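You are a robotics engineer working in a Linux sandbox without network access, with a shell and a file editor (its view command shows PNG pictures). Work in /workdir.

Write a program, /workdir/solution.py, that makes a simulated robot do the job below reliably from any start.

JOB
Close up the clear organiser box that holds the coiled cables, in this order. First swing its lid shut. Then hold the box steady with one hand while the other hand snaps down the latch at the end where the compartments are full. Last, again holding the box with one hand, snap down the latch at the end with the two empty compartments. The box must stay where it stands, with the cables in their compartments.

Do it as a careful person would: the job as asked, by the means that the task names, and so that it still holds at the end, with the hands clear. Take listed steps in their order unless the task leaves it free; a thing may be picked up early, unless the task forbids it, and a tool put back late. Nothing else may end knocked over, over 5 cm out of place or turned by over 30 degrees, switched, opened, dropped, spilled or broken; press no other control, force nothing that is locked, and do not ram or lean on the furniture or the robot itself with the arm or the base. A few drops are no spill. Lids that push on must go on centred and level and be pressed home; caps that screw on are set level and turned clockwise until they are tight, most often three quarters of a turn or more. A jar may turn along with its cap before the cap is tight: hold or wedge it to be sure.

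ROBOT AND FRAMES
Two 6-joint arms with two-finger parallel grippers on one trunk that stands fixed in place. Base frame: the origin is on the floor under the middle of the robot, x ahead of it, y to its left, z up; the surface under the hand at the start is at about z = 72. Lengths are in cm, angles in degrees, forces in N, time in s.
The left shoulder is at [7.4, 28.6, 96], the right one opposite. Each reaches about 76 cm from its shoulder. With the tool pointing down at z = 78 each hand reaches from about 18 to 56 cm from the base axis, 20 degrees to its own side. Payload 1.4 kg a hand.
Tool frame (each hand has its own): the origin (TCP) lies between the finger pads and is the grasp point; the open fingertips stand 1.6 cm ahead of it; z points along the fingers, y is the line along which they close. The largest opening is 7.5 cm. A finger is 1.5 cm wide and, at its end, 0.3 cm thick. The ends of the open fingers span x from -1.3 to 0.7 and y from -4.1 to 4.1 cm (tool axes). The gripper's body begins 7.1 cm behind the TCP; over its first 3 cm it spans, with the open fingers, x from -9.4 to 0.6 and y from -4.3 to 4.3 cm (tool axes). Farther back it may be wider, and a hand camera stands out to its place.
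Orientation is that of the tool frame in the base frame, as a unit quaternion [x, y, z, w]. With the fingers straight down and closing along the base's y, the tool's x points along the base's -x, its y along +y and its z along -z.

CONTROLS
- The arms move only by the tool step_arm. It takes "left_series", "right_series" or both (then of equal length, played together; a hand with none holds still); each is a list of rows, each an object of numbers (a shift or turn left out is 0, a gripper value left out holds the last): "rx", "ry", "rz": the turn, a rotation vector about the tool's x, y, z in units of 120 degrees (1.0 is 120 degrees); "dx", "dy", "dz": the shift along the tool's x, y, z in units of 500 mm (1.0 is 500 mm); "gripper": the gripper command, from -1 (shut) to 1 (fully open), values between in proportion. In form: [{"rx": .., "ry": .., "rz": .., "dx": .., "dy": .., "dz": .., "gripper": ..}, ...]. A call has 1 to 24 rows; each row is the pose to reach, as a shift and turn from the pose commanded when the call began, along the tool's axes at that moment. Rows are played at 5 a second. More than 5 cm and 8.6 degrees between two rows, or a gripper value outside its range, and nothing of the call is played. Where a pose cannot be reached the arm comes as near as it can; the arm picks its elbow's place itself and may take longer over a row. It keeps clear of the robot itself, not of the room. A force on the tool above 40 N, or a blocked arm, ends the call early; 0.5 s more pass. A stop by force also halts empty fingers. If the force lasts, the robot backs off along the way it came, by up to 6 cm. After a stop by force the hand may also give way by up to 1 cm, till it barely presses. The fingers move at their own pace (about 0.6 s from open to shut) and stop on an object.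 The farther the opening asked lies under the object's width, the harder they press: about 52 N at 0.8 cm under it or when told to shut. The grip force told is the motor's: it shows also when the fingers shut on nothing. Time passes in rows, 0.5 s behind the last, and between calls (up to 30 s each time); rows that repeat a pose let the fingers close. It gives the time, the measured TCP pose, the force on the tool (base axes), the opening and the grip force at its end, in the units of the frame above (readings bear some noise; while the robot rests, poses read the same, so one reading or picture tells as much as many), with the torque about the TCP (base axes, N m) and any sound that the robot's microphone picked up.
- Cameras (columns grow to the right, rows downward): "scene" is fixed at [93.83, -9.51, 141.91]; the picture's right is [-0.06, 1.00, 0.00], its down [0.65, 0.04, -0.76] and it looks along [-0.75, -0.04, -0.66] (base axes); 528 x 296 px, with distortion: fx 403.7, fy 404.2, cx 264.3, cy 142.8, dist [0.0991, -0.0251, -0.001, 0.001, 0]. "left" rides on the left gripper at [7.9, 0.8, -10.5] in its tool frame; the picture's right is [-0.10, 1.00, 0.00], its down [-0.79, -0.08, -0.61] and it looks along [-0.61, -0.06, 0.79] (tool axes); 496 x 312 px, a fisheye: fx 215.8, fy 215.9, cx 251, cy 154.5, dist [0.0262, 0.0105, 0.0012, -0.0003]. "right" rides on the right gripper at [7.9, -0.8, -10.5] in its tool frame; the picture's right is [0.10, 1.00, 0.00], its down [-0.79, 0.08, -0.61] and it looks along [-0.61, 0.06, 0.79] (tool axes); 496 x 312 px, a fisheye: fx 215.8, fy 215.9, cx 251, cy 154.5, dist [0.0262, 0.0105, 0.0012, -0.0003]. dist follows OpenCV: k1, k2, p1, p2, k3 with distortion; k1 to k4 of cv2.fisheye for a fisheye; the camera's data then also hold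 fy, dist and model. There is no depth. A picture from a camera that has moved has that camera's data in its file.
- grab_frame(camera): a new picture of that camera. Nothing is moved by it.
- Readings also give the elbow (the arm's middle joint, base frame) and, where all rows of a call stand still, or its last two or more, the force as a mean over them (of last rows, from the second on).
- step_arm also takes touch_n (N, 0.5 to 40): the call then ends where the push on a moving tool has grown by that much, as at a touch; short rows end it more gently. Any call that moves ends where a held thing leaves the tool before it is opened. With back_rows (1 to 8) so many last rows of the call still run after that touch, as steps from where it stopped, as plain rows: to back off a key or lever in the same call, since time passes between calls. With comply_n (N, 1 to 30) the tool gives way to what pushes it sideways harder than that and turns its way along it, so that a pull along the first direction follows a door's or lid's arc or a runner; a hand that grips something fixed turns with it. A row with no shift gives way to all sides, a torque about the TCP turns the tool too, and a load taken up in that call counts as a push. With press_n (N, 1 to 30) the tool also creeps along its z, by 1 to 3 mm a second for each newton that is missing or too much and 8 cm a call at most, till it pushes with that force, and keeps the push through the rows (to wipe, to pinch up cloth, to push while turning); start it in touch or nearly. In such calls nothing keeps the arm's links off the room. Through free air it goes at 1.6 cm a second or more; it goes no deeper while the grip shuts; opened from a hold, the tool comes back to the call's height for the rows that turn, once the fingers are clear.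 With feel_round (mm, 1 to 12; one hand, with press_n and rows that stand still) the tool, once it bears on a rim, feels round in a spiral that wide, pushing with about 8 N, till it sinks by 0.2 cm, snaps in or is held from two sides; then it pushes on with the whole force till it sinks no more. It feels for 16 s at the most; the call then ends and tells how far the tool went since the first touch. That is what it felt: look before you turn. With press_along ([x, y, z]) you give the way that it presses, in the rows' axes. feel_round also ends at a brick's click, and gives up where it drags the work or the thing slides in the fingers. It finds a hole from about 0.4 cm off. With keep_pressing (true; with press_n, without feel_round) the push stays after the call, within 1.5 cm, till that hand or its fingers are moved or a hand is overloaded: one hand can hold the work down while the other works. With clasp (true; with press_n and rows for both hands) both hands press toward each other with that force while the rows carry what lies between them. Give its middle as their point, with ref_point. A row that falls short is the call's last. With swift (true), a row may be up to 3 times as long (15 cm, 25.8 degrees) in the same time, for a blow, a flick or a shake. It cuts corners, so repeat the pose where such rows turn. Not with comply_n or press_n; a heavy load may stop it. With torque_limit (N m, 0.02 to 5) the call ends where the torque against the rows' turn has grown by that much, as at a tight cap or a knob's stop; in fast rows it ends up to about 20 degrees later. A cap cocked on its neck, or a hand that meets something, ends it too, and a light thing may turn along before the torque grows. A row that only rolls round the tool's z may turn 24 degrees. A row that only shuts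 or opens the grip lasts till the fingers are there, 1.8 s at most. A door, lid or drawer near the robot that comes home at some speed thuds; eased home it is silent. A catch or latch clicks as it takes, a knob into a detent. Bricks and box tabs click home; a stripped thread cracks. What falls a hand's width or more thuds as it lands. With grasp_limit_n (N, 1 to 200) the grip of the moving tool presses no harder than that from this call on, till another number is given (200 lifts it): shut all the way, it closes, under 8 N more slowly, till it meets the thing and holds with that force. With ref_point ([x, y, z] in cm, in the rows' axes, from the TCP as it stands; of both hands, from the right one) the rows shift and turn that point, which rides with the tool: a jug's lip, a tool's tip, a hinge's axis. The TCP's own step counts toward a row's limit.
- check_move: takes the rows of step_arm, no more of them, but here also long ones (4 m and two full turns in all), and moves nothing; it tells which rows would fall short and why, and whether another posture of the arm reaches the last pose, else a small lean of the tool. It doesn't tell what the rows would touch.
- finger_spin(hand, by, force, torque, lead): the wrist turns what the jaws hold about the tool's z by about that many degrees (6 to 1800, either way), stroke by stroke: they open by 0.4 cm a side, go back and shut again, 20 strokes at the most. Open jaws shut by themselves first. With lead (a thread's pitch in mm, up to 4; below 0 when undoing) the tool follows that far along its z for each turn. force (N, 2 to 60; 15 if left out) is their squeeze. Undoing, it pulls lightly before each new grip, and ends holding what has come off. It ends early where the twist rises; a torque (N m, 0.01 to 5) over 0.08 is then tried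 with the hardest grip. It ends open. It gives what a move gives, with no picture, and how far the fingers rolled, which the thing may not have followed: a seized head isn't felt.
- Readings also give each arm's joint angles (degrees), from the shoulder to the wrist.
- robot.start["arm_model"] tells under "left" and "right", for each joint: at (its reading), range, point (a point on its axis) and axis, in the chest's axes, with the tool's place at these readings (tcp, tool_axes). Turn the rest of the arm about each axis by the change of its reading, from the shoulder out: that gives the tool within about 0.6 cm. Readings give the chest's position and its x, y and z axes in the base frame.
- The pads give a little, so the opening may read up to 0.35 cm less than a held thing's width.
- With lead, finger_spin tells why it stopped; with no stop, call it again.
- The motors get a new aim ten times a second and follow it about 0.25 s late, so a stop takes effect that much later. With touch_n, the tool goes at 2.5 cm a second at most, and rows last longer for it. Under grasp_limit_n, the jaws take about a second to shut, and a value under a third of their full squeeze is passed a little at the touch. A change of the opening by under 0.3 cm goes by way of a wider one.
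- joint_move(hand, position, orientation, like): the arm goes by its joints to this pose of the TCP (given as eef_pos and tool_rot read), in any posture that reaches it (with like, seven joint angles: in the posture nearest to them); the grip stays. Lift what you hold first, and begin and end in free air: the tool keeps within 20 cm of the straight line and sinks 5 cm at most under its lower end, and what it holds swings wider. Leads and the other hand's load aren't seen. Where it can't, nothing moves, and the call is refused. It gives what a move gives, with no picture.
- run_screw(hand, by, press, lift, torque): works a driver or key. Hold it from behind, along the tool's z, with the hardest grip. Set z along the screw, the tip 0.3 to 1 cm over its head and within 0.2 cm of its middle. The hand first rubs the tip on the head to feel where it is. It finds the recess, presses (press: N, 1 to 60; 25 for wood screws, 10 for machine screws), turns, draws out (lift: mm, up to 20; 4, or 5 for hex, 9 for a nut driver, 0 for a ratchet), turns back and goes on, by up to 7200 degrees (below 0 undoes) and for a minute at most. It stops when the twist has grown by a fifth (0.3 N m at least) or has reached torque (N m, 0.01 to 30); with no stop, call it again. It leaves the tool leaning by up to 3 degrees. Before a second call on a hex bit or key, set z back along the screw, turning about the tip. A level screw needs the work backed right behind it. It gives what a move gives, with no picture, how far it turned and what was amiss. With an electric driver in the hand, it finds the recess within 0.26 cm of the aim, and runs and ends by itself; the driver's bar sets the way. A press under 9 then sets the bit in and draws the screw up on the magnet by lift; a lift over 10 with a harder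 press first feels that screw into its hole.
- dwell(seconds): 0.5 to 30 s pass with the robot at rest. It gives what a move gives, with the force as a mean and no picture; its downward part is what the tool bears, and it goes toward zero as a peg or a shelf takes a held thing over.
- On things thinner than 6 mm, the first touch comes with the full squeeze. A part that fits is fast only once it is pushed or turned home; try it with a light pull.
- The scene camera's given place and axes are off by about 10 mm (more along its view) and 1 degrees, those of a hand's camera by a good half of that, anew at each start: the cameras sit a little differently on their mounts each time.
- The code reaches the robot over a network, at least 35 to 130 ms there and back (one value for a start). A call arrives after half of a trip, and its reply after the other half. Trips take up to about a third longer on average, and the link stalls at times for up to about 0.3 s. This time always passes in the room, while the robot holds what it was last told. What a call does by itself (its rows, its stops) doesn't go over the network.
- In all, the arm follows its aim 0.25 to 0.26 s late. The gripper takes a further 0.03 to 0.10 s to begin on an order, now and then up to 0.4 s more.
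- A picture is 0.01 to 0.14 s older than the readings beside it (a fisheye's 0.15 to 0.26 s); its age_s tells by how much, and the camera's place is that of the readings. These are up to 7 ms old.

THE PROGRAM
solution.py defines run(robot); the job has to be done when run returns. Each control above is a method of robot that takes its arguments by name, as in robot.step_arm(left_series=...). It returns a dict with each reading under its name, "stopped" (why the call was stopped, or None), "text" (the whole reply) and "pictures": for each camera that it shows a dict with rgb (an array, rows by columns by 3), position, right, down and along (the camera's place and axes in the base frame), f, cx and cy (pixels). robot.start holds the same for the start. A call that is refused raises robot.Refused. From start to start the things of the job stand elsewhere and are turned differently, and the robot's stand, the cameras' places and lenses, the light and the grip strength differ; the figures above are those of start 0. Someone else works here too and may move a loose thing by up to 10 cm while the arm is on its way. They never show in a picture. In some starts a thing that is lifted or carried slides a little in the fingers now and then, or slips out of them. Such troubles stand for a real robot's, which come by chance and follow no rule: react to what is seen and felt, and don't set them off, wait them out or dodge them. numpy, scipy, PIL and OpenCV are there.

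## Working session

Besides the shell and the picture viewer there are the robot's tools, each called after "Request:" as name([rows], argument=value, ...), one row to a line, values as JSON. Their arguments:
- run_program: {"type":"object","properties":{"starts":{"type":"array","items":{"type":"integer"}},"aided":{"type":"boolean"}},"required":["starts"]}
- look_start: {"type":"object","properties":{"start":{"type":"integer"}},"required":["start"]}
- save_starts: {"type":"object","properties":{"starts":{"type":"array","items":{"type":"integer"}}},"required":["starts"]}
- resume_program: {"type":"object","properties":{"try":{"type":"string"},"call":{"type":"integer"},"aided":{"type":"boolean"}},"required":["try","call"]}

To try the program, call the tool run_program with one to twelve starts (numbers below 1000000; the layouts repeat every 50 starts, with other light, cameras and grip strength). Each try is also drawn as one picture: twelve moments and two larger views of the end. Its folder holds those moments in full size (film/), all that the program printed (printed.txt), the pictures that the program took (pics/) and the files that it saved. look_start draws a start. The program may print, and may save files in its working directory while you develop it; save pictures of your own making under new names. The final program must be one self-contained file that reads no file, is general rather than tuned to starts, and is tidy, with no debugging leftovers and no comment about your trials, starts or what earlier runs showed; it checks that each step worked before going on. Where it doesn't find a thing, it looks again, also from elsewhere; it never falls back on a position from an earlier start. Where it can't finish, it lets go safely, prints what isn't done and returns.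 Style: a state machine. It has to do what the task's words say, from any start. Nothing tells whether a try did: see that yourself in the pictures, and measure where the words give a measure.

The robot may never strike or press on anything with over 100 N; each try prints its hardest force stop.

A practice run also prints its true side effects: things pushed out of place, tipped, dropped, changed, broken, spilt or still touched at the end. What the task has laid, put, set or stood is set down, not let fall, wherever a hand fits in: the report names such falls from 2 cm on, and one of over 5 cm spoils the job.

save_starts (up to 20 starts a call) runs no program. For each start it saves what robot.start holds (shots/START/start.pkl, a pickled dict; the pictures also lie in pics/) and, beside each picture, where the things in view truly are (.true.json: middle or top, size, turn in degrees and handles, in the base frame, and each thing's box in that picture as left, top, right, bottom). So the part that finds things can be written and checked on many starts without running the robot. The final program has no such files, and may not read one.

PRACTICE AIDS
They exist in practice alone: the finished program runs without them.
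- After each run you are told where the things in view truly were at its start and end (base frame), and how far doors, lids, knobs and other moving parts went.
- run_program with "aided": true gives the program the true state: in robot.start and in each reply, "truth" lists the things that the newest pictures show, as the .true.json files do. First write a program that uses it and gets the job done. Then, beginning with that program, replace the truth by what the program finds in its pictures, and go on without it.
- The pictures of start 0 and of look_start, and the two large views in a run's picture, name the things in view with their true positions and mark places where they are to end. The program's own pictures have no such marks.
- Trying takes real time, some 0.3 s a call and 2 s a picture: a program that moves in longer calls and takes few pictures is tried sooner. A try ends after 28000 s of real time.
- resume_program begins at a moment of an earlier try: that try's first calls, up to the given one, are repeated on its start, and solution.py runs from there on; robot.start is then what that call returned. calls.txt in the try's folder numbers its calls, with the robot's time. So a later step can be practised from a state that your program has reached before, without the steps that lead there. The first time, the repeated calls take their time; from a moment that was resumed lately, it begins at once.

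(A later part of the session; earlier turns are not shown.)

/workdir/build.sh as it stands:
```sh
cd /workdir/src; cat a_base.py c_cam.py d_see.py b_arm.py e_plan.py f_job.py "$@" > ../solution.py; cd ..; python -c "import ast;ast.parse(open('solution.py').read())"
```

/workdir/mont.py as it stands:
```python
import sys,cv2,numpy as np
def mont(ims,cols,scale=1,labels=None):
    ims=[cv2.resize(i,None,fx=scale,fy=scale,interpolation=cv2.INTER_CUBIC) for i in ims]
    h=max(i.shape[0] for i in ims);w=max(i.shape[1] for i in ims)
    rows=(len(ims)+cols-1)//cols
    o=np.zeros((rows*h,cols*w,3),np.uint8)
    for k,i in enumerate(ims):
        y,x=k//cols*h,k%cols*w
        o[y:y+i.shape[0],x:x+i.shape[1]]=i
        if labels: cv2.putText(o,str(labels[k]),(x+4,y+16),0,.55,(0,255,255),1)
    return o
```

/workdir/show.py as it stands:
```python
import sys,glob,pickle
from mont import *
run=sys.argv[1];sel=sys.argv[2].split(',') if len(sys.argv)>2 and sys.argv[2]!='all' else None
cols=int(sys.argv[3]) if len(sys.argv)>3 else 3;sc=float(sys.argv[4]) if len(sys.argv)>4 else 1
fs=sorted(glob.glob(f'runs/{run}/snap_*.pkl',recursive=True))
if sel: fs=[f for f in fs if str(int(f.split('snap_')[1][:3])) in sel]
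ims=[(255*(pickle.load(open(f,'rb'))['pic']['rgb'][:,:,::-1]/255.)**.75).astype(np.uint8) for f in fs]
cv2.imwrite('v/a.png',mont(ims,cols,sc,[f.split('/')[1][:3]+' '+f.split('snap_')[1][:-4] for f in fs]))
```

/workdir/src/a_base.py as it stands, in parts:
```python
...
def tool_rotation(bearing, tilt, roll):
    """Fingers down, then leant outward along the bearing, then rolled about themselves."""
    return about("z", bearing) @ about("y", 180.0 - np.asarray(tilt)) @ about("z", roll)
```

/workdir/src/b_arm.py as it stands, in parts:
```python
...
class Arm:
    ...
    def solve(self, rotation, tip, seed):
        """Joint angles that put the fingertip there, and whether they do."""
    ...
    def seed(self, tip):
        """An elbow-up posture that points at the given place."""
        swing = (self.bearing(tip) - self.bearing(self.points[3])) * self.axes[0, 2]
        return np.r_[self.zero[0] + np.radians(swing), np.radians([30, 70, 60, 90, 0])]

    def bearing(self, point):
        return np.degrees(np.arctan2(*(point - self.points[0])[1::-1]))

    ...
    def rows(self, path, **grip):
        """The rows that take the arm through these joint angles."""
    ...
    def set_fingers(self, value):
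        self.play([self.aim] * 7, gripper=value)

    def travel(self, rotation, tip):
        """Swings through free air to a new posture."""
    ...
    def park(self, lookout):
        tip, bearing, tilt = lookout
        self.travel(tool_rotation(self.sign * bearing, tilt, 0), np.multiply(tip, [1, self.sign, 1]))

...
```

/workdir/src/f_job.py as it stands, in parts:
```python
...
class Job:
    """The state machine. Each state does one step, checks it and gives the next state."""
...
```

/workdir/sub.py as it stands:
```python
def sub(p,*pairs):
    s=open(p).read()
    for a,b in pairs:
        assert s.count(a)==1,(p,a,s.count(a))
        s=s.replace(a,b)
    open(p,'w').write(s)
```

```bash
cd /workdir && python - <<'E'
from sub import sub
sub('lg.py',("""L=[re.sub(r'\\[ ','[',re.sub(' +',' ',l.strip())).replace('-0.0','0').replace('88.0','88').replace('0.0,','0,').replace('None','N') for l in open(f)]""",
"""L=[re.sub(r'(?<![\\d.])-?0\\.0+(?!\\d)','0',re.sub(r'\\[ ','[',re.sub(' +',' ',l.strip()))).replace('88.0','88').replace('None','N') for l in open(f)]"""))
E
python lg.py 024_start1 full | cut -c1-165
```

```text
#### 024_start1
step_arm 2.0 N ['heard: thud']
== prepare 16.3 [0, 88, 88] d[0. 0.] 0 p0,0,0
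== survey 19.9 [0, 88, 88] d[0. 0.] 0 p0,0,0 [48. 16.38] -13.4 true [47.63 16.14] -15.0 lid 0 full 0.43
see 7 right q 0.57 lid 0 u0.01 chg [-0.95 0.71 0.83] vs true [-0.67 1.01 0.83] skew [3.1 -3. -1.5] tilt 50 e68
see 8 left q 0.50 lid -0 u0.01 chg [1. -1.36 -0.29] vs true [0.36 -0.32 -0.29] skew [-0.4 -2.7 1.1] tilt 5 e58
== approach_latch 45.0 [0, 88, 88] d[0. 0.] 0 p0,0,0
press left [0, 88, 88] d[-0.1 -0.03] 0 p-1,-2,0 [3.47 5.38 3.88] [0.01 -0.05 -4.67]
press left [0, 88, 88] d[-0.1 -0.03] 0 p-1,-2,0 [3.43 5.32 3.73] [-0.02 0.1 -10.48]
== hold_box 53.9 [0, 88, 88] d[-0.1 -0.03] 0 p-1,-2,0 [4. 5.55 3.25] [3.43 5.32 3.73] [-0.02 0.1 -10.48]
see 9 right q 0.55 lid 0 u-0.02 chg [-0.03 0.01 0.03] vs true [-0.61 1.05 0.86] skew [3.3 -2.5 -1.5] tilt 50 e67
see 10 right q 0.54 lid 0 u-0.07 chg [-0.17 0.17 -0.03] vs true [-0.78 1.21 0.83] skew [1.5 -3.3 -1.6] tilt 50 e64
step_arm 67.5 N ['heard: click']
== fold_flap 70.8 [0, 16.0, 88] d[-0.1 -0.03] 0 p-2,-4,0 [-7.77 5.51 1.25]
press right [0, 15.7, 88] d[-0.1 -0.03] 0 p-2,-4,0 [-7.22 5.23 1.2 ] [1.16 0.63 -0.95] hold [3.37 5.32 3.7 ] [-0.75 0.05 -10.38]
press right [0, 15.5, 87.9] d[-0.1 -0.03] 0 p-2,-4,0 [-7.14 5.18 1.13] [1.85 0.35 -1.03] hold [3.26 5.36 3.7 ] [-1.36 -0. -10.41]
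press right [0, 15.3, 87.9] d[-0.1 -0.03] 0 p-2,-5,0 [-7.11 5.15 1.1 ] [2.72 0.2 -1.75] hold [3.2 5.35 3.69] [-2.01 0.03 -10.35]
press right [0, 14.3, 87.9] d[-0.1 -0.03] 0 p-2,-5,-1 [-7.04 5.09 1.05] [3.54 0.13 -1.9 ] hold [3.18 5.33 3.69] [-2.88 0. -10.2 ]
step_arm 75.6 N ['heard: click']
press right [0, 0, 87.9] d[-0.1 -0.02] 1 p-1,-5,-1 [-6.72 4.6 0.53] [3.82 0.06 -1.55] hold [3.16 5.48 3.7 ] [-3.54 -0.1 -9.81]
press right [0, 0, 87.9] d[-0.1 -0.02] 1 p-1,-5,-1 [-6.89 4.73 0.62] [0.44 0.27 -0.06] hold [3.35 5.32 3.71] [-0.2 0.01 -10.34]
== snap_flap 77.2 [0, 0, 87.9] d[-0.1 -0.02] 1 p-1,-5,-1
press right [0, 0, 87.9] d[-0.1 -0.02] 1 p-1,-6,-1 [-6.95 4.77 0.65] [-0.01 -0.24 -0.04]
press left [0, 0, 87.9] d[-0.1 -0.02] 1 p-2,-6,-1 [3.41 5.42 4. ] [-0.27 -0.21 -0.48]
!! it found no way there; nothing moved
== check_latch 85.0 [0, 0, 87.9] d[-0.1 -0.02] 1 p-2,-6,-1 {-1: 88} 2
== prepare 85.0 [0, 0, 87.9] d[-0.1 -0.02] 1 p-2,-6,-1
== survey 91.3 [0, 0, 87.9] d[-0.1 -0.02] 1 p-2,-6,-1 [47.51 16.58] -14.6 true [47.53 16.14] -14.0 lid 0 full 0.77
see 14 right q 0.40 lid -0 u-0.01 chg [-0.22 0.19 1.17] vs true [-0.34 0.61 1.17] skew [1.4 -0.5 0.4] tilt 55 e61
see 15 left q 0.49 lid -0 u0.02 chg [0.63 -0.16 -0.59] vs true [0.28 0.44 -0.59] skew [-2.8 -2.1 2.6] tilt 5 e51
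== approach_latch 113.6 [0, 0, 87.9] d[-0.1 -0.02] 1 p-2,-6,-1
press left [0, 0, 87.9] d[-0.1 -0.02] 1 p-2,-6,-1 [3.64 5.45 4.1 ] [0.04 -0.01 -5.34]
step_arm 122.2 N ['left hand out of reach, approached as far as the arm can: row 1 (row 1: the arm would meet the other arm; short by 0.4 cm and 0 degrees)']
!! the left arm fell short of a pose
== hold_box 122.2 [0, 0, 87.9] d[-0.1 -0.02] 1 p-2,-7,-1 [4. 5.55 3.25] [3.64 5.41 4.06] [0. 0. 0.]
== prepare 122.2 [0, 0, 87.9] d[-0.1 -0.02] 1 p-2,-7,-1
press left [0, 0, 87.9] d[-0.1 -0.02] 1 p-2,-7,-1 [3.64 5.41 4.06] [0. 0. -0.]
== survey 129.6 [0, 0, 87.9] d[-0.1 -0.02] 1 p-2,-7,-1 [47.89 16.1 ] -13.6 true [47.53 16.14] -14.0 lid 0 full 1.38
joint_move 145.1 stopped (left hand): the arm was blocked (arm near the other arm); the commanded pose is now the measured one []
!! the right arm was stopped: stopped (left hand): the arm was blocked (arm near the other arm); the commanded pose is now the measured one
== approach_latch 145.1 [0, 0, 87.9] d[-0.1 -0.02] 1 p-2,-7,-1
== prepare 145.1 [0, 0, 87.9] d[-0.1 -0.02] 1 p-2,-7,-1
== survey 149.8 [0, 0, 87.9] d[-0.1 -0.02] 1 p-2,-7,-1 [47.89 16.31] -13.6 true [47.53 16.14] -14.0 lid 0 full 1.79
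see 22 left q 0.48 lid -0 u0.02 chg [-0.11 0.26 0.45] vs true [0.2 0.51 0.45] skew [0. -0.3 1.4] tilt 30 e129
see 23 right q 0.31 lid -0 u0.06 chg [-0.77 0.11 1.03] vs true [-0.57 0.61 1.03] skew [3. -1.8 -0.7] tilt 55 e56
== approach_latch 173.4 [0, 0, 87.9] d[-0.1 -0.02] 1 p-2,-7,-1
press right [0, 0, 87.9] d[-0.1 -0.02] 1 p-2,-7,-1 [-0.94 4.87 3.64] [0.06 0.23 -2.93]
press right [0, 0, 87.9] d[-0.1 -0.02] 1 p-2,-7,-2 [-0.78 5.07 3.46] [-0.08 -0.42 -5.74]
== hold_box 183.3 [0, 0, 87.9] d[-0.1 -0.02] 1 p-2,-7,-2 [-0.5 5.55 3.25] [-0.78 5.07 3.46] [-0.08 -0.42 -5.74]
see 24 left q 0.29 lid 0 u-0.01 chg [0.34 -0.28 0.02] vs true [0.54 0.23 0.47] skew [1.7 0.5 1.8] tilt 30 e130
see 25 left q 0.32 lid 0 u0 chg [-0.26 -0.06 0.08] vs true [0.28 0.17 0.56] skew [0.9 1. 2.1] tilt 30 e130
== fold_flap 200.3 [0, 0, 87.9] d[-0.19 -0.05] 1 p-2,-8,-4 [-7.95 5.47 1.28]
press left [0, 0, 87.9] d[-0.1 -0.02] 1 p-2,-9,-4 [-7.39 5.6 1.44] [1.15 -0.45 -1.38] hold [-1.06 5.16 3.47] [-0.77 -1.48 -5.28]
press left [0, 0, 87.9] d[-0.1 -0.02] 1 p-2,-9,-19 [-7.36 5.6 1.46] [2.01 -0.27 -1.51] hold [-1.13 5.16 3.47] [-1.39 -1.47 -5.55]
press left [0, 0, 87.9] d[-0.1 -0.02] 1 p-2,-9,-24 [-7.34 5.61 1.45] [2.98 -0.2 -1.87] hold [-1.4 5.17 3.45] [-1.94 -1.92 -5.31]
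press left [0, 0, 87.9] d[-0.1 -0.02] 1 p-2,-9,-24 [-7.31 5.63 1.4 ] [3.91 -0.18 -2.43] hold [-1.77 5.08 3.41] [-1.83 -0.23 -6.18]
press left [0, 0, 87.9] d[-0.1 -0.02] 1 p-2,-9,-24 [-7.2 5.86 1.27] [4.43 -0.3 -2.29] hold [-2.21 5.11 3.43] [-1.79 0.12 -6.37]
press left [0, 0, 87.9] d[-0.1 -0.03] 0 p-3,-10,-24 [-7.14 5.85 1.27] [5.08 -0.09 -2.4 ] hold [-2.24 5.11 3.43] [-1.72 0.28 -6.53]
press left [0, 0, 87.9] d[0.48 0.12] -3 p-7,-15,-28 [-6.13 6.6 1.39] [3.74 -0.32 -0.61] hold [-2.57 5.17 3.45] [-1.27 0.58 -6.72]
press left [0, 0, 87.9] d[0.58 0.14] -3 p-7,-15,-28 [-6.25 6.7 1.33] [0.38 -0.31 -0.08] hold [-1.98 4.99 3.42] [1.46 1.06 -7.32]
== snap_flap 208.6 [0, 0, 87.9] d[0.58 0.14] -3 p-7,-15,-28
press left [0, 0, 87.9] d[0.58 0.14] -3 p-7,-15,-28 [-6.27 6.71 1.31] [-0.01 -0.07 -0.09]
press right [0, 0, 87.9] d[0.58 0.14] -3 p-7,-16,-28 [-2.08 5.19 3.78] [-0.07 -0.89 -0.34]
see 26 left q 0.49 lid -0 u0.16 chg [0.53 0. 0.08] vs true [0.13 0.03 0.63] skew [0.6 -3.3 -0.6] tilt 10 e112
BULGE 0.36 cam [-7.61 10.15 20.94] [0, 0, 87.9] d[0.58 0.14] -3 p-7,-16,-28
!! the latch is not surely snapped; it stands out 0.4 cm
== check_latch 226.4 [0, 0, 87.9] d[0.58 0.14] -3 p-7,-16,-28 {-1: 88} 0
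== prepare 226.4 [0, 0, 87.9] d[0.58 0.14] -3 p-7,-16,-28
== survey 230.7 [0, 0, 87.9] d[0.58 0.14] -3 p-7,-16,-28 [47.96 16.59] -16.9 true [48.23 16.13] -18.0 lid 0 full 2.13
see 30 right q 0.43 lid -0 u0.02 chg [0.28 0.36 1.09] vs true [-0.13 0.72 1.09] skew [1.7 -1. -0.4] tilt 55 e72
see 31 left q 0.56 lid 0 u0.03 chg [0.29 -1.31 0.62] vs true [0.18 -0.59 0.62] skew [3.6 -3.1 2.7] tilt 5 e52
== approach_latch 257.2 [0, 0, 87.9] d[0.58 0.14] -3 p-7,-16,-28
press left [0, 0, 87.9] d[0.58 0.14] -3 p-7,-16,-28 [1.01 5.32 3.3 ] [-0.08 -0.1 -1.98]
press left [0, 0, 87.9] d[0.58 0.14] -3 p-7,-16,-28 [0.86 5.33 2.72] [-0.19 -0.01 -10.04]
== hold_box 267.3 [0, 0, 87.9] d[0.58 0.14] -3 p-7,-16,-28 [2. 5.55 3.25] [0.86 5.33 2.72] [-0.19 -0.01 -10.04]
see 32 right q 0.43 lid -0 u-0.04 chg [0.03 0.01 -0.06] vs true [-0.09 0.74 1.03] skew [1.6 -1.1 -0.4] tilt 55 e72
see 33 right q 0.45 lid -0 u0.04 chg [-0.37 0.16 -0.01] vs true [-0.37 0.92 1.02] skew [1. -1.5 0.1] tilt 55 e70
!! the right fingertip stays 2.1 cm off its place
== fold_flap 281.1 [0, 0, 87.9] d[0.46 0.21] -3 p-8,-18,-28 [-7.39 6.28 3.3 ]
== prepare 281.1 [0, 0, 87.9] d[0.46 0.21] -3 p-8,-18,-28
press right [0, 0, 87.8] d[0.46 0.21] -3 p-8,-18,-28 [-7.43 6.37 3.48] [0.11 0.01 -0.32]
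step_arm 284.4 N ['right hand out of reach, approached as far as the arm can: row 3 (row 3: the arm would meet the other arm; short by 1.7 cm and 0 degrees)']
!! the right arm fell short of a pose
== survey 284.4 [0, 0, 87.8] d[0.46 0.21] -3 p-8,-18,-28 [48.33 16.85] -16.9 true [48.13 16.23] -18.0 lid 0 full 2.13
== prepare 284.4 [0, 0, 87.8] d[0.46 0.21] -3 p-8,-18,-28
press left [0, 0, 87.8] d[0.46 0.21] -3 p-8,-19,-28 [0.85 5.36 2.99] [0.08 0. -0.86]
!! it found no way there; nothing moved
== survey 287.3 [0, 0, 87.8] d[0.46 0.21] -3 p-8,-19,-28 [48.33 16.85] -16.9 true [48.13 16.23] -18.0 lid 0 full 2.13
== prepare 287.3 [0, 0, 87.8] d[0.46 0.21] -3 p-8,-19,-28
== survey 292.8 [0, 0, 87.8] d[0.46 0.21] -3 p-8,-19,-28 [47.91 16.38] -17.0 true [48.13 16.23] -18.0 lid 0 full 2.49
see 37 right q 0.45 lid 0 u0.01 chg [-0.8 1. 0.8] vs true [-1.08 1.06 0.8 ] skew [0.5 -3.7 -0.7] tilt 50 e61
see 38 left q 0.50 lid -0 u0 chg [1.45 -1.25 -0.13] vs true [0.4 -0.17 -0.13] skew [0.2 -2.5 2. ] tilt 5 e57
== approach_latch 319.7 [0, 0, 87.8] d[0.46 0.21] -3 p-8,-19,-28
step_arm 328.7 N ['left hand out of reach, approached as far as the arm can: row 2 (row 2: the arm would meet the other arm; short by 1.4 cm and 2.0 degrees)']
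!! the left arm fell short of a pose
== hold_box 328.7 [0, 0, 87.8] d[0.46 0.21] -3 p-8,-19,-28 [4. 5.55 3.25] [3.91 5.5 4.25] [0. 0. 0.]
== prepare 328.7 [0, 0, 87.8] d[0.46 0.21] -3 p-8,-19,-28
press left [0, 0, 87.8] d[0.46 0.21] -3 p-8,-19,-28 [3.91 5.5 4.24] [-0.01 -0.01 0.03]
joint_move 333.4 stopped (left hand): the arm was blocked (arm near the other arm); the commanded pose is now the measured one []
!! the right arm was stopped: stopped (left hand): the arm was blocked (arm near the other arm); the commanded pose is now the measured one
== survey 333.4 [0, 0, 87.8] d[0.46 0.21] -3 p-8,-19,-28 [47.43 17.57] -17.0 true [48.13 16.23] -18.0 lid 0 full 2.49
== prepare 333.4 [0, 0, 87.8] d[0.46 0.21] -3 p-8,-19,-28
!! it found no way there; nothing moved
== survey 333.4 [0, 0, 87.8] d[0.46 0.21] -3 p-8,-19,-28 [47.43 17.57] -17.0 true [48.13 16.23] -18.0 lid 0 full 2.49
END 336.4 [0, 0, 87.8] d[0.46 0.21] -3 p-8,-19,-28
```

```bash
cd /workdir && export OMP_NUM_THREADS=1 OPENBLAS_NUM_THREADS=1 && ls shots | tr '\n' ' ' && time python plan_test.py $(seq 0 39)
```

```text
0 1 10 11 12 13 14 15 16 17 18 19 2 20 21 22 23 24 25 26 27 28 29 3 30 31 32 33 34 35 36 37 38 39 4 5 6 7 8 9 0 47,-15,-15 R b31 t30 r-90 e92 v0 | L b-30 t30 r-105 e105 / R b33 t5 r0 e68 (2,0) F12 g9 gap7 c-7.8 | L b-10 t35 r120 e70 / R b56 t5 r0 e74 (4,6) F12 g12 gap8 c-7.3 15s
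1 48,16,-15 L b-3 t30 r90 e86 v0 | R b50 t50 r-90 e64 / L b-11 t5 r35 e63 (4,6) F11 g11 gap9 c-7.2 | R b20 t30 r-120 e65 / L b-7 t5 r35 e68 (2,3) F11 g11 gap5 c-7.2 13s
2 59,3,-15 L b-26 t50 r90 e62 v0 | L b-30 t30 r-105 e97 / R b96 t55 r-70 e63 (-0,6) F6 g6 gap5 c-7.4 | L b-30 t30 r-120 e98 / R b89 t40 r-0 e62 (-0,6) F8 g8 gap4 c-7.9 12s
3 54,2,-15 R b60 t40 r-90 e61 v0 | L b-30 t30 r-105 e109 / R b96 t45 r-70 e64 (2,6) F6 g6 gap5 c-7.4 | L b-30 t35 r-120 e114 / R b87 t40 r0 e67 (4,6) F8 g8 gap8 c-6.7 14s
4 51,6,-15 L b-27 t30 r90 e60 v0 | L b-30 t30 r-105 e121 / R b100 t50 r-70 e73 (2,6) F6 g6 gap6 c-7.4 | L b-30 t35 r-120 e126 / R b92 t35 r0 e67 (4,6) F8 g8 gap8 c-6.7 16s
5 46,11,-15 L b-9 t30 r90 e86 v0 | R b30 t50 r-90 e65 / L b-18 t5 r35 e65 (4,6) F11 g11 gap10 c-9.1 | R b-0 t35 r-120 e68 / L b-14 t5 r35 e65 (2,3) F11 g11 gap4 c-7.3 18s
6 49,7,-15 L b-11 t30 r90 e68 v0 | R b30 t40 r-90 e64 / L b9 t15 r70 e65 (4,6) F9 g9 gap5 c-10.4 | L b-30 t35 r-120 e132 / R b94 t35 r0 e69 (4,6) F8 g8 gap8 c-6.6 16s
7 41,9,-15 R b57 t30 r-90 e74 v0 | R b30 t45 r-90 e77 / L b-53 t5 r0 e78 (4,6) F12 g12 gap10 c-8.1 | R b-0 t35 r-120 e84 / L b-19 t5 r35 e70 (4,3) F12 g11 gap6 c-7.3 16s
8 46,11,-15 L b-9 t30 r90 e86 v0 | R b30 t50 r-90 e65 / L b-18 t5 r35 e66 (4,6) F11 g11 gap10 c-9.2 | R b-0 t35 r-120 e68 / L b-14 t5 r35 e66 (2,3) F11 g11 gap4 c-7.3 15s
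9 46,-10,-15 R b38 t30 r-90 e91 v0 | L b-30 t30 r-105 e118 / R b41 t10 r0 e75 (2,0) F12 g9 gap6 c-7.3 | L b10 t30 r120 e67 / R b81 t5 r0 e69 (4,3) F12 g11 gap6 c-6.6 16s
10 53,-4,-15 R b40 t35 r-90 e64 v0 | L b-30 t30 r-105 e107 / R b92 t40 r0 e72 (-0,3) F8 g7 gap5 c-7.5 | L b-20 t40 r-105 e111 / R b67 t25 r0 e68 (4,6) F8 g8 gap7 c-7.8 15s
11 50,7,-15 L b-11 t30 r90 e65 v0 | L b-30 t30 r-105 e125 / R b102 t50 r-70 e73 (2,6) F6 g6 gap6 c-7.3 | L b-30 t35 r-120 e131 / R b93 t35 r0 e68 (4,6) F8 g8 gap8 c-6.8 16s
12 45,12,-15 L b-9 t30 r90 e91 v0 | R b30 t50 r-90 e61 / L b-47 t5 r0 e69 (4,6) F11 g11 gap10 c-9.1 | R b-0 t35 r-120 e64 / L b-61 t5 r-0 e70 (2,6) F12 g12 gap4 c-7.3 14s
13 48,-7,-15 R b39 t30 r-90 e80 v0 | L b-40 t35 r-120 e119 / R b29 t10 r0 e68 (-0,0) F12 g9 gap5 c-7.4 | L b-10 t35 r120 e97 / R b50 t10 r-0 e68 (4,6) F11 g11 gap7 c-6.6 13s
14 54,-4,30 L b-60 t40 r90 e65 v0 | R b10 t30 r120 e118 / L b-104 t35 r0 e67 (4,6) F9 g9 gap8 c-7.1 | R b30 t30 r105 e95 / L b-112 t45 r70 e65 (-0,6) F7 g7 gap5 c-7.4 11s
15 55,0,30 L b-71 t35 r90 e61 v0 | R b0 t30 r105 e110 / L b-100 t40 r0 e77 (4,6) F8 g8 gap8 c-7.9 | R b30 t30 r105 e90 / L b-107 t50 r70 e72 (2,6) F6 g6 gap7 c-7.4 12s
16 62,1,-15 R b41 t60 r-90 e58 v0 | L b-30 t30 r-105 e82 / R b91 t55 r-70 e62 (-0,3) F6 g5 gap5 c-7.3 | L b-10 t30 r-105 e87 / R b83 t55 r-70 e74 (4,6) F6 g6 gap5 c-6.5 10s
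17 61,-4,-15 R b37 t50 r-90 e60 v0 | L b-30 t30 r-105 e81 / R b86 t45 r-70 e62 (2,3) F6 g5 gap6 c-7.5 | L b-30 t35 r-120 e84 / R b81 t40 r0 e68 (-0,6) F7 g7 gap4 c-7.7 9s
18 54,-9,-15 R b50 t30 r-90 e63 v0 | L b-30 t30 r-105 e99 / R b26 t15 r-0 e67 (-3,0) F10 g8 gap2 c-7.4 | L b-30 t40 r90 e94 / R b77 t25 r-0 e68 (4,6) F9 g9 gap8 c-7.2 11s
19 68,-4,-15 R b29 t55 r-90 e57 v-8 | L b-30 t35 r-105 e61 / R b85 t55 r-70 e50 (-0,3) F6 g5 gap5 c-6.5 | L b-20 t35 r-105 e60 / R b78 t55 r-70 e68 (2,6) F6 g6 gap4 c-7.8 9s
20 62,-0,-15 R b39 t55 r-90 e56 v0 | L b-30 t30 r-105 e82 / R b92 t55 r-70 e59 (-0,6) F6 g6 gap4 c-7.2 | L b-30 t30 r-120 e82 / R b82 t55 r-70 e78 (4,6) F6 g6 gap6 c-6.4 10s
21 56,1,-15 R b43 t45 r-90 e65 v0 | L b-30 t30 r-105 e105 / R b94 t50 r-70 e69 (2,6) F6 g6 gap5 c-7.2 | L b-30 t35 r-120 e109 / R b85 t40 r0 e64 (4,6) F8 g8 gap8 c-8.0 11s
22 49,8,-15 L b-11 t30 r90 e69 v0 | L b-30 t30 r-105 e127 / R b103 t50 r-70 e74 (2,6) F6 g6 gap6 c-7.4 | L b-30 t35 r-120 e133 / R b95 t35 r0 e69 (4,6) F8 g8 gap8 c-6.7 13s
23 54,-1,-15 R b57 t35 r-90 e60 v0 | L b-30 t30 r-105 e108 / R b93 t40 r0 e64 (-0,3) F8 g7 gap5 c-7.1 | L b-20 t35 r-105 e109 / R b84 t30 r0 e63 (4,6) F8 g8 gap7 c-8.0 12s
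24 60,-3,-15 R b38 t50 r-90 e63 v0 | L b-30 t30 r-105 e88 / R b89 t50 r-70 e60 (2,6) F6 g6 gap5 c-7.5 | L b-30 t35 r-120 e91 / R b83 t40 r0 e70 (-0,6) F8 g8 gap4 c-7.7 10s
25 57,-5,-15 R b52 t40 r-90 e61 v0 | L b-30 t30 r-105 e93 / R b88 t40 r0 e57 (-0,3) F7 g7 gap5 c-7.3 | L b-20 t40 r-105 e99 / R b79 t40 r0 e67 (4,6) F7 g7 gap8 c-6.7 13s
26 56,1,-15 R b43 t45 r-90 e65 v0 | L b-40 t30 r-120 e101 / R b94 t45 r-70 e63 (2,6) F6 g6 gap5 c-7.5 | L b-30 t35 r-120 e107 / R b85 t40 r0 e64 (4,6) F7 g7 gap8 c-7.8 12s
27 49,-7,-15 R b39 t30 r-90 e78 v0 | L b-40 t35 r-120 e119 / R b29 t10 r0 e66 (-0,0) F12 g9 gap5 c-7.2 | L b-10 t35 r120 e97 / R b51 t10 r-0 e66 (4,6) F11 g11 gap7 c-6.8 12s
28 50,6,-15 L b-12 t30 r90 e60 v0 | L b-30 t30 r-105 e123 / R b101 t50 r-70 e73 (2,6) F6 g6 gap6 c-7.2 | L b-30 t30 r-120 e124 / R b93 t40 r0 e74 (4,6) F8 g8 gap7 c-6.8 13s
29 59,-2,-15 R b54 t45 r-90 e59 v0 | L b-30 t30 r-105 e91 / R b89 t55 r-70 e61 (4,6) F6 g6 gap6 c-7.3 | L b-30 t35 r-120 e93 / R b82 t40 r-0 e63 (2,6) F7 g7 gap6 c-6.7 10s
30 59,4,-15 L b-25 t50 r90 e62 v0 | L b-30 t30 r-105 e96 / R b96 t55 r-70 e61 (-0,6) F6 g6 gap5 c-7.4 | L b-10 t30 r-105 e101 / R b86 t55 r-70 e83 (4,6) F6 g6 gap5 c-7.9 10s
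31 44,6,-15 R b54 t30 r-90 e71 v0 | L b-30 t30 r-105 e140 / R b102 t30 r-35 e67 (4,3) F8 g7 gap6 c-7.3 | L b-20 t35 r-105 e143 / R b52 t15 r-0 e69 (4,6) F11 g11 gap7 c-6.8 15s
32 49,15,-15 L b-4 t30 r90 e82 v0 | R b50 t45 r-90 e60 / L b-43 t10 r-0 e61 (4,6) F10 g10 gap9 c-7.2 | R b20 t35 r-120 e73 / L b-8 t5 r35 e61 (2,3) F11 g10 gap6 c-7.2 12s
33 51,-4,-15 R b41 t30 r-90 e63 v0 | L b-30 t30 r-105 e112 / R b32 t15 r0 e67 (-3,0) F11 g8 gap3 c-7.5 | L b-10 t35 r-90 e108 / R b67 t20 r0 e69 (4,6) F9 g9 gap6 c-6.6 11s
34 46,-10,-15 R b38 t30 r-90 e92 v0 | L b-30 t30 r-105 e118 / R b41 t10 r-0 e75 (2,0) F12 g9 gap6 c-7.5 | L b10 t30 r120 e67 / R b81 t5 r0 e69 (4,3) F12 g11 gap6 c-6.6 12s
35 52,5,-15 L b-12 t35 r90 e63 v0 | L b-30 t30 r-105 e119 / R b99 t50 r-70 e73 (2,6) F6 g6 gap6 c-7.4 | L b-30 t35 r-120 e124 / R b91 t35 r0 e66 (4,6) F8 g8 gap8 c-6.7 11s
36 56,1,-15 R b43 t45 r-90 e63 v0 | L b-30 t30 r-105 e103 / R b94 t50 r-70 e67 (2,6) F6 g6 gap5 c-7.3 | L b-30 t35 r-120 e107 / R b85 t40 r0 e63 (4,6) F7 g7 gap8 c-8.0 10s
37 60,4,-15 L b-25 t50 r90 e59 v0 | L b-30 t30 r-105 e94 / R b96 t55 r-70 e56 (-0,6) F6 g6 gap5 c-7.4 | L b-10 t30 r-105 e100 / R b86 t55 r-70 e79 (4,6) F6 g6 gap5 c-8.0 10s
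38 50,-12,-15 R b33 t30 r-90 e80 v0 | L b-30 t30 r-105 e103 / R b37 t10 r0 e72 (-0,0) F11 g8 gap4 c-7.5 | L b-10 t35 r120 e76 / R b59 t10 r0 e68 (4,6) F11 g11 gap8 c-7.3 15s
39 52,-3,-15 R b56 t30 r-90 e60 v0 | L b-40 t30 r-120 e108 / R b91 t40 r0 e67 (2,3) F8 g7 gap7 c-7.4 | L b-20 t40 r-105 e115 / R b68 t20 r-0 e62 (4,6) F9 g9 gap7 c-7.8 11s
real	4m17.686s
user	8m13.458s
sys	0m7.245s
```

```bash
cd /workdir && ls runs/024_start17 runs/024_start19 | head -120 | tr '\n' ' '; python lg.py 024_start17; python lg.py 024_start19
```

```text
runs/024_start17: calls.txt film film.png log.txt pics printed.txt snap_000_left_prepare.pkl snap_001_left_prepare.pkl snap_002_right_prepare.pkl snap_003_right_prepare.pkl snap_004_left_survey.pkl snap_005_right_survey.pkl snap_006_scene_survey.pkl snap_007_right_shut_lid.pkl snap_008_right_shut_lid.pkl snap_009_left_survey.pkl snap_010_right_survey.pkl snap_011_scene_survey.pkl snap_012_left_approach_latch.pkl snap_013_right_approach_latch.pkl snap_014_left_fold_flap.pkl snap_015_left_fold_flap.pkl snap_016_left_survey.pkl snap_017_right_survey.pkl snap_018_scene_survey.pkl snap_019_left_approach_latch.pkl snap_020_right_approach_latch.pkl snap_021_left_fold_flap.pkl snap_022_left_fold_flap.pkl snap_023_left_check_latch.pkl snap_024_left_approach_latch.pkl snap_025_right_approach_latch.pkl snap_026_left_fold_flap.pkl snap_027_left_fold_flap.pkl snap_028_left_survey.pkl snap_029_right_survey.pkl snap_030_scene_survey.pkl snap_031_left_approach_latch.pkl snap_032_right_approach_latch.pkl snap_033_left_fold_flap.pkl snap_034_left_fold_flap.pkl snap_035_left_check_latch.pkl solution.py  runs/024_start19: calls.txt film film.png log.txt pics printed.txt snap_000_left_prepare.pkl snap_001_left_prepare.pkl snap_002_right_prepare.pkl snap_003_right_prepare.pkl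 snap_004_left_survey.pkl snap_005_right_survey.pkl snap_006_scene_survey.pkl snap_007_right_shut_lid.pkl snap_008_right_shut_lid.pkl snap_009_left_survey.pkl snap_010_right_survey.pkl snap_011_scene_survey.pkl snap_012_left_approach_latch.pkl snap_013_left_approach_latch.pkl snap_014_right_approach_latch.pkl snap_015_left_fold_flap.pkl snap_016_left_fold_flap.pkl snap_017_left_check_latch.pkl snap_018_left_approach_latch.pkl snap_019_right_approach_latch.pkl snap_020_left_fold_flap.pkl snap_021_left_survey.pkl snap_022_right_survey.pkl snap_023_scene_survey.pkl snap_024_left_approach_latch.pkl snap_025_left_approach_latch.pkl snap_026_right_approach_latch.pkl snap_027_left_fold_flap.pkl snap_028_left_fold_flap.pkl snap_029_left_check_latch.pkl snap_030_left_survey.pkl snap_031_right_survey.pkl snap_032_scene_survey.pkl snap_033_left_approach_latch.pkl snap_034_left_approach_latch.pkl snap_035_right_approach_latch.pkl snap_036_left_fold_flap.pkl snap_037_left_fold_flap.pkl snap_038_left_check_latch.pkl snap_039_left_survey.pkl snap_040_right_survey.pkl snap_041_scene_survey.pkl snap_042_left_approach_latch.pkl snap_043_left_approach_latch.pkl snap_044_right_approach_latch.pkl snap_045_left_fold_flap.pkl snap_046_left_fold_flap.pkl snap_047_left_check_latch.pkl solution.py #### 024_start17
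  == survey 19.8 [86.3, N, N] d[0. -0.] 0 p [61.91 -4.44] -15.7 true [60.93 -4.36] -15.0 lid 86.0 full 0.47
7r:0.43 8r:0.44 vs[-1.61, -0.48, 0.89] thud > == survey 61.0 [0, N, 88] d[0. -0.] 0 p0,-1,0 [62. -4.6] -17.2 true [60.93 -4.36] -15.0 lid 0 full 0.79
12l:0.42 13r:0.34 14l:0.26 15l:0.28 > !! the left fingertip stays 2.2 cm off its place
  == survey 119.3 [0, 45.2, 87.9] d[0.37 -0.21] 1 p0,-2,-2 [60.82 -5.87] -15.3 true [61.23 -4.66] -14.0 lid 0 full 1.07
19l:0.44 20r:0.36 21l:0.27 22l:0.29 click click > press left [0, 0, 87.9] d[0.27 -0.23] 1 p-1,-7,-5 [-7.18 5.63 1.42] [4.6 0.08 -2.84] hold [3.03 5.15 3.2 ] [-2.95 -0.77 -5.47]
23l:0.43 > BULGE 0.33 cam [-6.4 15.66 14.7 ] [0, 0, 87.9] d[0.27 -0.23] 1 p-1,-8,-5
24l:0.45 25r:0.36 26l:0.37 27l:0.37 > !! the left fingertip stays 2.9 cm off its place
  == survey 251.7 [0, 0, 48.2] d[0.91 -0.68] 2 p0,-10,-12 [62.72 -5.56] -12.0 true [61.63 -5.25] -13.0 lid 0 full 1.45
31l:0.38 32r:0.35 33l:0.36 34l:0.39 click click > press left [0, 0, 0] d[0.91 -0.68] 2 p0,-11,-13 [-7.02 -5.18 1.5 ] [3.65 0.09 -2.14] hold [0.72 -6. 3.64] [-3.69 -0.42 -5.73]
35l:0.44 > BULGE 0.45 cam [-6.5 8.97 19.02] [0, 0, 0] d[0.91 -0.68] 2 p0,-12,-13
  END 328.4 [0, 0, 0] d[0.91 -0.68] 2 p0,-12,-13
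#### 024_start19
  == survey 21.1 [86.2, N, N] d[0. 0.] 0 p [69.54 -7.2 ] -15.2 true [67.53 -3.86] -15.0 lid 86.0 full 0.66
7r:0.31 vs[-0.94, 1.6, 0.47] 8r:0.38 thud > == survey 65.3 [0, N, 87.9] d[0.99 0.17] 3 p2,2,2 [70.89 -7.27] -11.5 true [68.53 -3.95] -12.0 lid 0 full 1.09
12l:0.39 13l:0.41 14r:0.39 15l:0.28 16l:0.28 click click > press left [0, 0, 87.8] d[1.02 0.08] 3 p1,-2,0 [-6.66 6.41 1.24] [2.7 -0.13 -0.73] hold [-4.3 2.91 3.22] [-1.8 -0.01 -6.4 ]
17l:0.40 > BULGE 0.28 cam [-6.5 19.18 12.81] [0, 0, 87.8] d[1.02 0.08] 3 p1,-3,0
18l:0.43 19r:0.35 > poor 20 0.13 [0.31 -0.33 -0.43]
  !! the left hand does not see the box where it was
  == survey 197.5 [0, 0, 87.8] d[1.02 0.08] 3 p1,-3,0 [71.59 -6.98] -13.2 true [68.53 -4.05] -12.0 lid 0 full 1.40
24l:0.34 25l:0.44 26r:0.36 27l:0.29 chg[-0.22, 1.19, -0.01] 28l:0.24 > press left [0, 0, 87.8] d[1.82 0.18] 1 p-2,-12,-5 [-6.3 -4.1 1.24] [9.66 -0. -5.78] hold [-2.39 -5.96 2.6 ] [-0.96 0.48 -7.28]
29l:0.41 > BULGE 1.50 cam [-8.6 11.63 15.31] [0, 0, 87.7] d[1.82 0.18] 1 p-2,-13,-7
  !! the latch is not surely snapped; it stands out 1.5 cm
  == survey 308.6 [0, 0, 87.7] d[1.82 0.18] 1 p-2,-13,-7 [71.58 -6.99] -15.3 true [69.33 -4.16] -14.0 lid 0 full 1.89
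33l:0.35 34l:0.39 35r:0.34 36l:0.24 37l:0.28 click > press left [0, 0, 16.0] d[2.35 0.11] 0 p-4,-30,-12 [-5.66 -3.03 1.16] [4.76 -0.45 -2.44] hold [-4.76 -5.74 3.17] [-1.19 0.65 -7.55]
38l:0.40 > BULGE 0.75 cam [-8.6 10.78 14.82] [0, 0, 16.0] d[2.35 0.11] 0 p-4,-30,-12
  !! the latch is not surely snapped; it stands out 0.8 cm
  == survey 413.2 [0, 0, 16.0] d[2.35 0.11] 0 p-4,-30,-12 [72.19 -7.53] -15.8 true [69.83 -4.36] -15.0 lid 0 full 2.28
42l:0.35 43l:0.39 44r:0.35 45l:0.31 46l:0.36 click > press left [0, 0, 0] d[2.45 0.14] 0 p-5,-31,-14 [-6.77 -4.51 1.42] [2.99 -0.4 -1.46] hold [-4.74 -5.67 3.17] [-1.32 0.3 -7.29]
47l:0.45 > BULGE 0.20 cam [-9.79 4.67 18.04] [0, 0, 0] d[2.45 0.14] 0 p-6,-32,-14
  END 498.8 [0, 0, 0] d[2.45 0.14] 0 p-6,-32,-14
```

```bash
cd /workdir && python show.py 024_start17 12,14,15,24,26,27 3 1.25 && python lg.py 024_start17 full | grep -v "^press" | cut -c1-170 | sed -n 5,24p
```

```text
== shut_lid 39.2 [86.3, N, 88] d[0. -0.] 0 p0,0,0
see 8 right q 0.44 lid 89 u0.67 chg [-0.45 -0.89 0.89] vs true [-1.61 -0.48 0.89] skew [3.5 -3.6 -2.1] tilt 50 e76
step_arm 54.2 N ['heard: thud']
== shut_lid 54.2 [0, N, 88] d[0. -0.] 0 p0,-1,0
== survey 61.0 [0, N, 88] d[0. -0.] 0 p0,-1,0 [62. -4.6] -17.2 true [60.93 -4.36] -15.0 lid 0 full 0.79
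see 12 left q 0.42 lid -0 u0.05 chg [-0.83 -0.49 -0.02] vs true [0.24 -0.41 -0.02] skew [-2.2 1.4 3.5] tilt 30 e73
see 13 right q 0.34 lid -0 u0.04 chg [-1.15 0.78 0.34] vs true [-0.88 0.41 0.34] skew [1.3 0.8 0. ] tilt 55 e65
== approach_latch 83.5 [0, N, 88] d[0. -0.] 0 p0,-1,0
== hold_box 92.2 [0, N, 88] d[0. -0.] 0 p0,-1,0 [2. 5.55 3.25] [1.66 5. 3.37] [-0.75 -0.95 -5.03]
see 14 left q 0.26 lid -0 u0.04 chg [-0.06 0.09 -0.06] vs true [0.19 -0.32 -0.08] skew [-2.6 1.2 4.5] tilt 30 e73
see 15 left q 0.28 lid -0 u0.02 chg [0.17 -0.16 -0.15] vs true [0.35 -0.49 -0.23] skew [-2.1 1. 3.8] tilt 30 e76
!! the left fingertip stays 2.2 cm off its place
== fold_flap 107.0 [0, 45.2, 87.9] d[0.37 -0.21] 1 p0,-1,-1 [-7.32 5.28 3.6 ]
== prepare 107.0 [0, 45.2, 87.9] d[0.37 -0.21] 1 p0,-1,-1
== survey 119.3 [0, 45.2, 87.9] d[0.37 -0.21] 1 p0,-2,-2 [60.82 -5.87] -15.3 true [61.23 -4.66] -14.0 lid 0 full 1.07
see 19 left q 0.44 lid -0 u0.09 chg [0.08 0.96 -0.23] vs true [-0. -0.31 -0.23] skew [-1.1 0.3 3.6] tilt 30 e91
see 20 right q 0.36 lid -0 u0.03 chg [-0.73 0.67 0.44] vs true [-0.72 0.37 0.44] skew [0.8 0.8 -0.3] tilt 55 e57
== approach_latch 144.4 [0, 45.2, 87.9] d[0.37 -0.21] 1 p0,-2,-2
== hold_box 156.6 [0, 45.2, 87.9] d[0.37 -0.21] 1 p0,-2,-2 [4. 5.55 3.25] [3.68 4.96 3.3 ] [-0.49 -0.58 -5.5 ]
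see 21 left q 0.27 lid -0 u0.07 chg [0.09 -0.06 0.02] vs true [0.08 -0.38 -0.21] skew [-1. 1.3 3.4] tilt 30 e90
```

View /workdir/v/a.png

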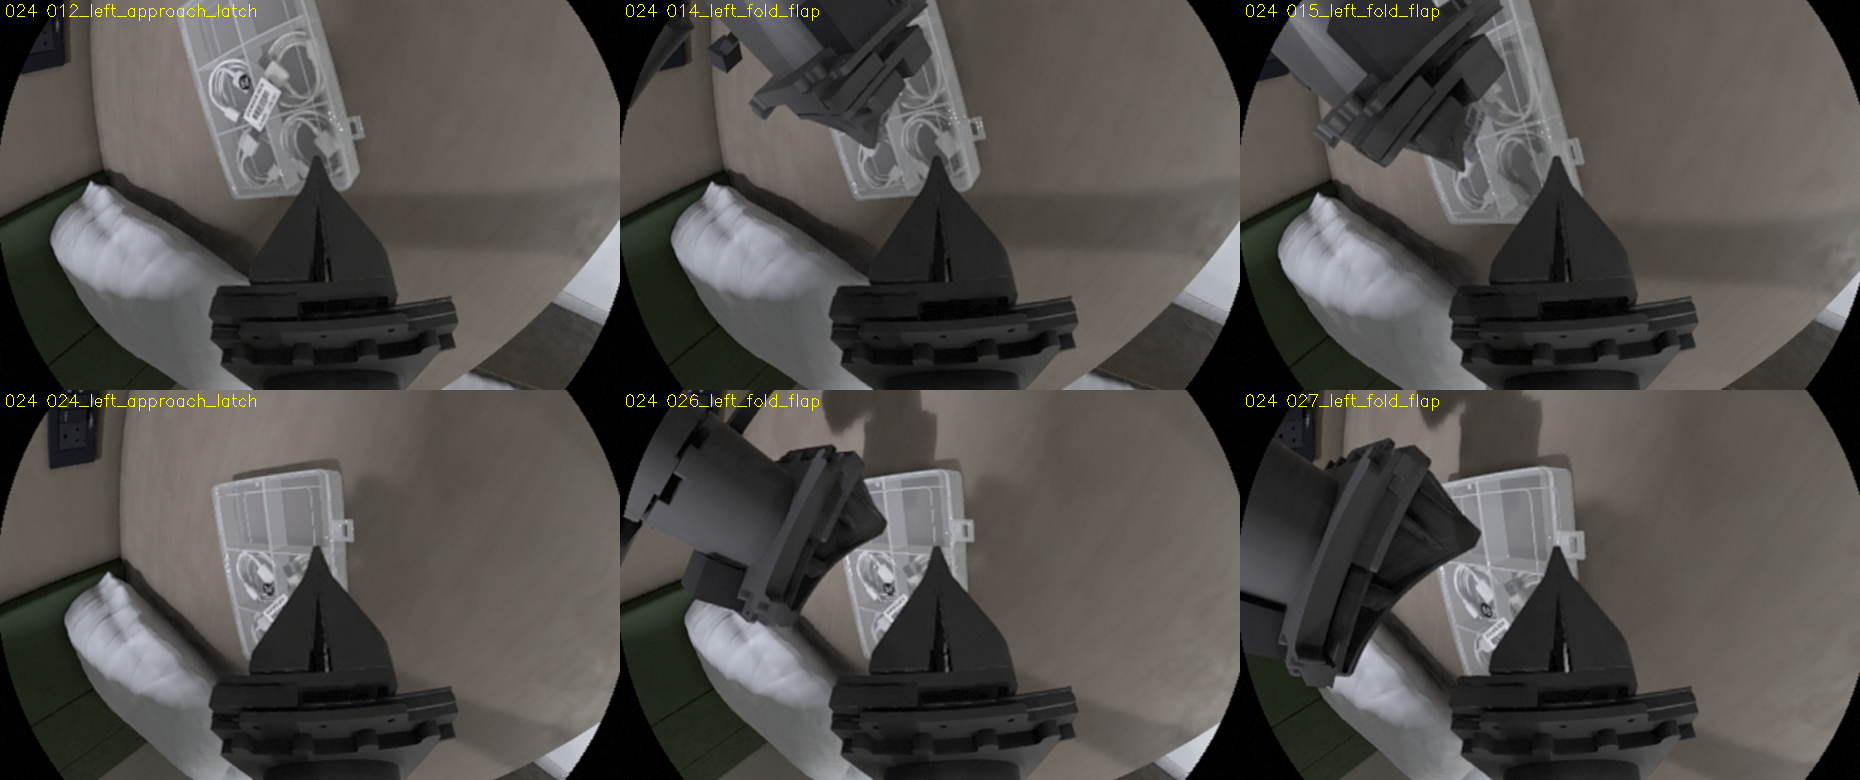

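```bash
cd /workdir && cat > src/x_coll.py <<'E'


import pickle
def run(robot):
    J=Job(robot);L,R=J.arms;out=[];rng=np.random.default_rng(int(abs(robot.start['left_eef_pos'][0])*1000))
    for a in J.arms:a.set_fingers(-1.0)
    for k in range(8):
        still,mov=(L,R) if k%2==0 else (R,L)
        try:
            mov.park(((28,38,100),-20,20))
            while True:
                tip=np.array([rng.uniform(42,58),rng.uniform(-8,8),rng.uniform(84,90)])
                rot=tool_rotation(still.bearing(tip)+rng.uniform(-30,30),rng.uniform(5,55),rng.uniform(-120,120))
                j,ok=still.solve(rot,tip,still.seed(tip))
                if ok and np.degrees(j[2])>50:break
            still.travel(rot,tip)
        except (Setback,robot.Refused) as e:
            print('skip',e);continue
        n=0
        while n<90:
            t=still.tip+rng.uniform([-12,-4,-6],[14,4,8])
            r=tool_rotation(mov.bearing(t)+rng.uniform(-40,40),rng.uniform(5,58),rng.uniform(-120,120))
            way=np.array([rng.uniform(-.7,.7),mov.sign,rng.uniform(-.1,.5)]);way/=np.linalg.norm(way)
            line=t+way*np.linspace(23,0,23)[:,None]
            j,ok=mov.solve(r,line,mov.seed(t))
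            if not ok.all() or np.abs(np.diff(j,axis=0)).max()>.2:continue
            n+=1;aim=mov.aim;rows=mov.rows(list(j));mov.aim=aim
            try:rep=robot.check_move(**rows)
            except robot.Refused as e:print('ref',e);continue
            if len(out)<4:print(rep['text'][:900])
            out.append((mov.side,still.joints,still.aim,j,rep['text']))
        try:still.park(((28,38,100),-20,20))
        except (Setback,robot.Refused) as e:print('skip',e)
    pickle.dump(out,open('coll.pkl','wb'))
E
sh build.sh x_coll.py
```

```text
(no output)
```

Request:
run_program(starts=[1], aided=true)

```text
start 1: the program ran to its end; ended at 74 s after 746 calls; force stops 0; side effects: none; picture: runs/025_start1/film.png
truly, at the start (base frame, cm): organiser box lid middle [53.5, 14.5, 81.3], turned to 81.0 degrees (shut 0.0, open 200.0); clear organiser box middle [47.4, 16.2, 73.3], turned -105.0 degrees; left organiser box latch middle [53.5, 20.3, 88.5], turned to 88.0 degrees (shut 0.0, open 110.0); right organiser box latch middle [50.7, 9.5, 88.5], turned to 88.0 degrees (shut 0.0, open 110.0); coiled ivory cable small plug middle [41.9, 16.7, 73.6], turned 160.0 degrees; front left coiled white cable wide plug middle [44.7, 23.9, 73.4], turned 15.0 degrees; red cable middle [65.5, -41.0, 72.2]; coiled ivory cable middle [44.4, 17.1, 72.8]; right bench drawer middle [28.0, -20.7, 59.3], slid to 0.0 (shut 0.0, open 36.0); front left coiled white cable middle [46.4, 23.1, 72.7]; front left coiled white cable small plug middle [48.2, 24.8, 73.4], turned 18.0 degrees; coiled ivory cable wide plug middle [45.9, 16.3, 73.4], turned -165.0 degrees; back left coiled white cable small plug middle [50.9, 23.4, 73.5], turned 121.0 degrees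; back middle coiled white cable wide plug middle [49.2, 15.2, 73.4], turned 25.0 degrees; back left coiled white cable wide plug middle [52.2, 20.3, 74.1], turned 117.0 degrees; back middle coiled white cable small plug middle [52.2, 16.9, 73.7], turned 26.0 degrees
truly, at the end (base frame, cm): organiser box lid middle [47.5, 16.1, 75.3], turned to -0.0 degrees (shut 0.0, open 200.0); clear organiser box middle [47.4, 16.2, 73.3], turned -105.0 degrees; front left coiled white cable wide plug middle [44.7, 23.9, 73.4], turned 15.0 degrees; front left coiled white cable small plug middle [48.2, 24.8, 73.4], turned 18.0 degrees; front left coiled white cable middle [46.4, 23.1, 72.7]; coiled ivory cable small plug middle [42.0, 16.7, 73.6], turned 160.0 degrees; back left coiled white cable small plug middle [50.9, 23.4, 73.5], turned 121.0 degrees; coiled ivory cable middle [44.4, 17.1, 72.8]; coiled ivory cable wide plug middle [45.9, 16.3, 73.4], turned -165.0 degrees; right white pillow middle [19.4, -69.7, 79.4]; back left coiled white cable wide plug middle [52.2, 20.3, 74.1], turned 118.0 degrees; back left coiled white cable middle [52.5, 22.0, 72.7]; back middle coiled white cable wide plug middle [49.2, 15.2, 73.4], turned 25.0 degrees; back middle coiled white cable small plug middle [52.2, 16.9, 73.7], turned 26.0 degrees; back middle coiled white cable middle [50.8, 15.0, 72.7]
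truly, parts that move: organiser box lid turns from 0 (shut) to 200 (open) degrees: 81 at the start, -0 to 81 on the way, -0 at the end; left organiser box latch turns from 0 (shut) to 110 (open) degrees: 88 at the start, 88 to 88 on the way, 88 at the end; right organiser box latch turns from 0 (shut) to 110 (open) degrees: 88 at the start, 88 to 88 on the way, 88 at the end; right bench drawer slides from 0 (shut) to 360 (open) mm: 0 at the start, 0 to 0 on the way, 0 at the end
every row is in reach
right hand would fall short: row 22, 23 (row 22: the arm would meet the other arm; short by 1.2 cm and 0.0 degrees; no clear posture reaches the last pose from here; it does with the tool turned by [13.0, -1.0, 7.0] degrees about the base axes)
every row is in reach
every row is in reach
```

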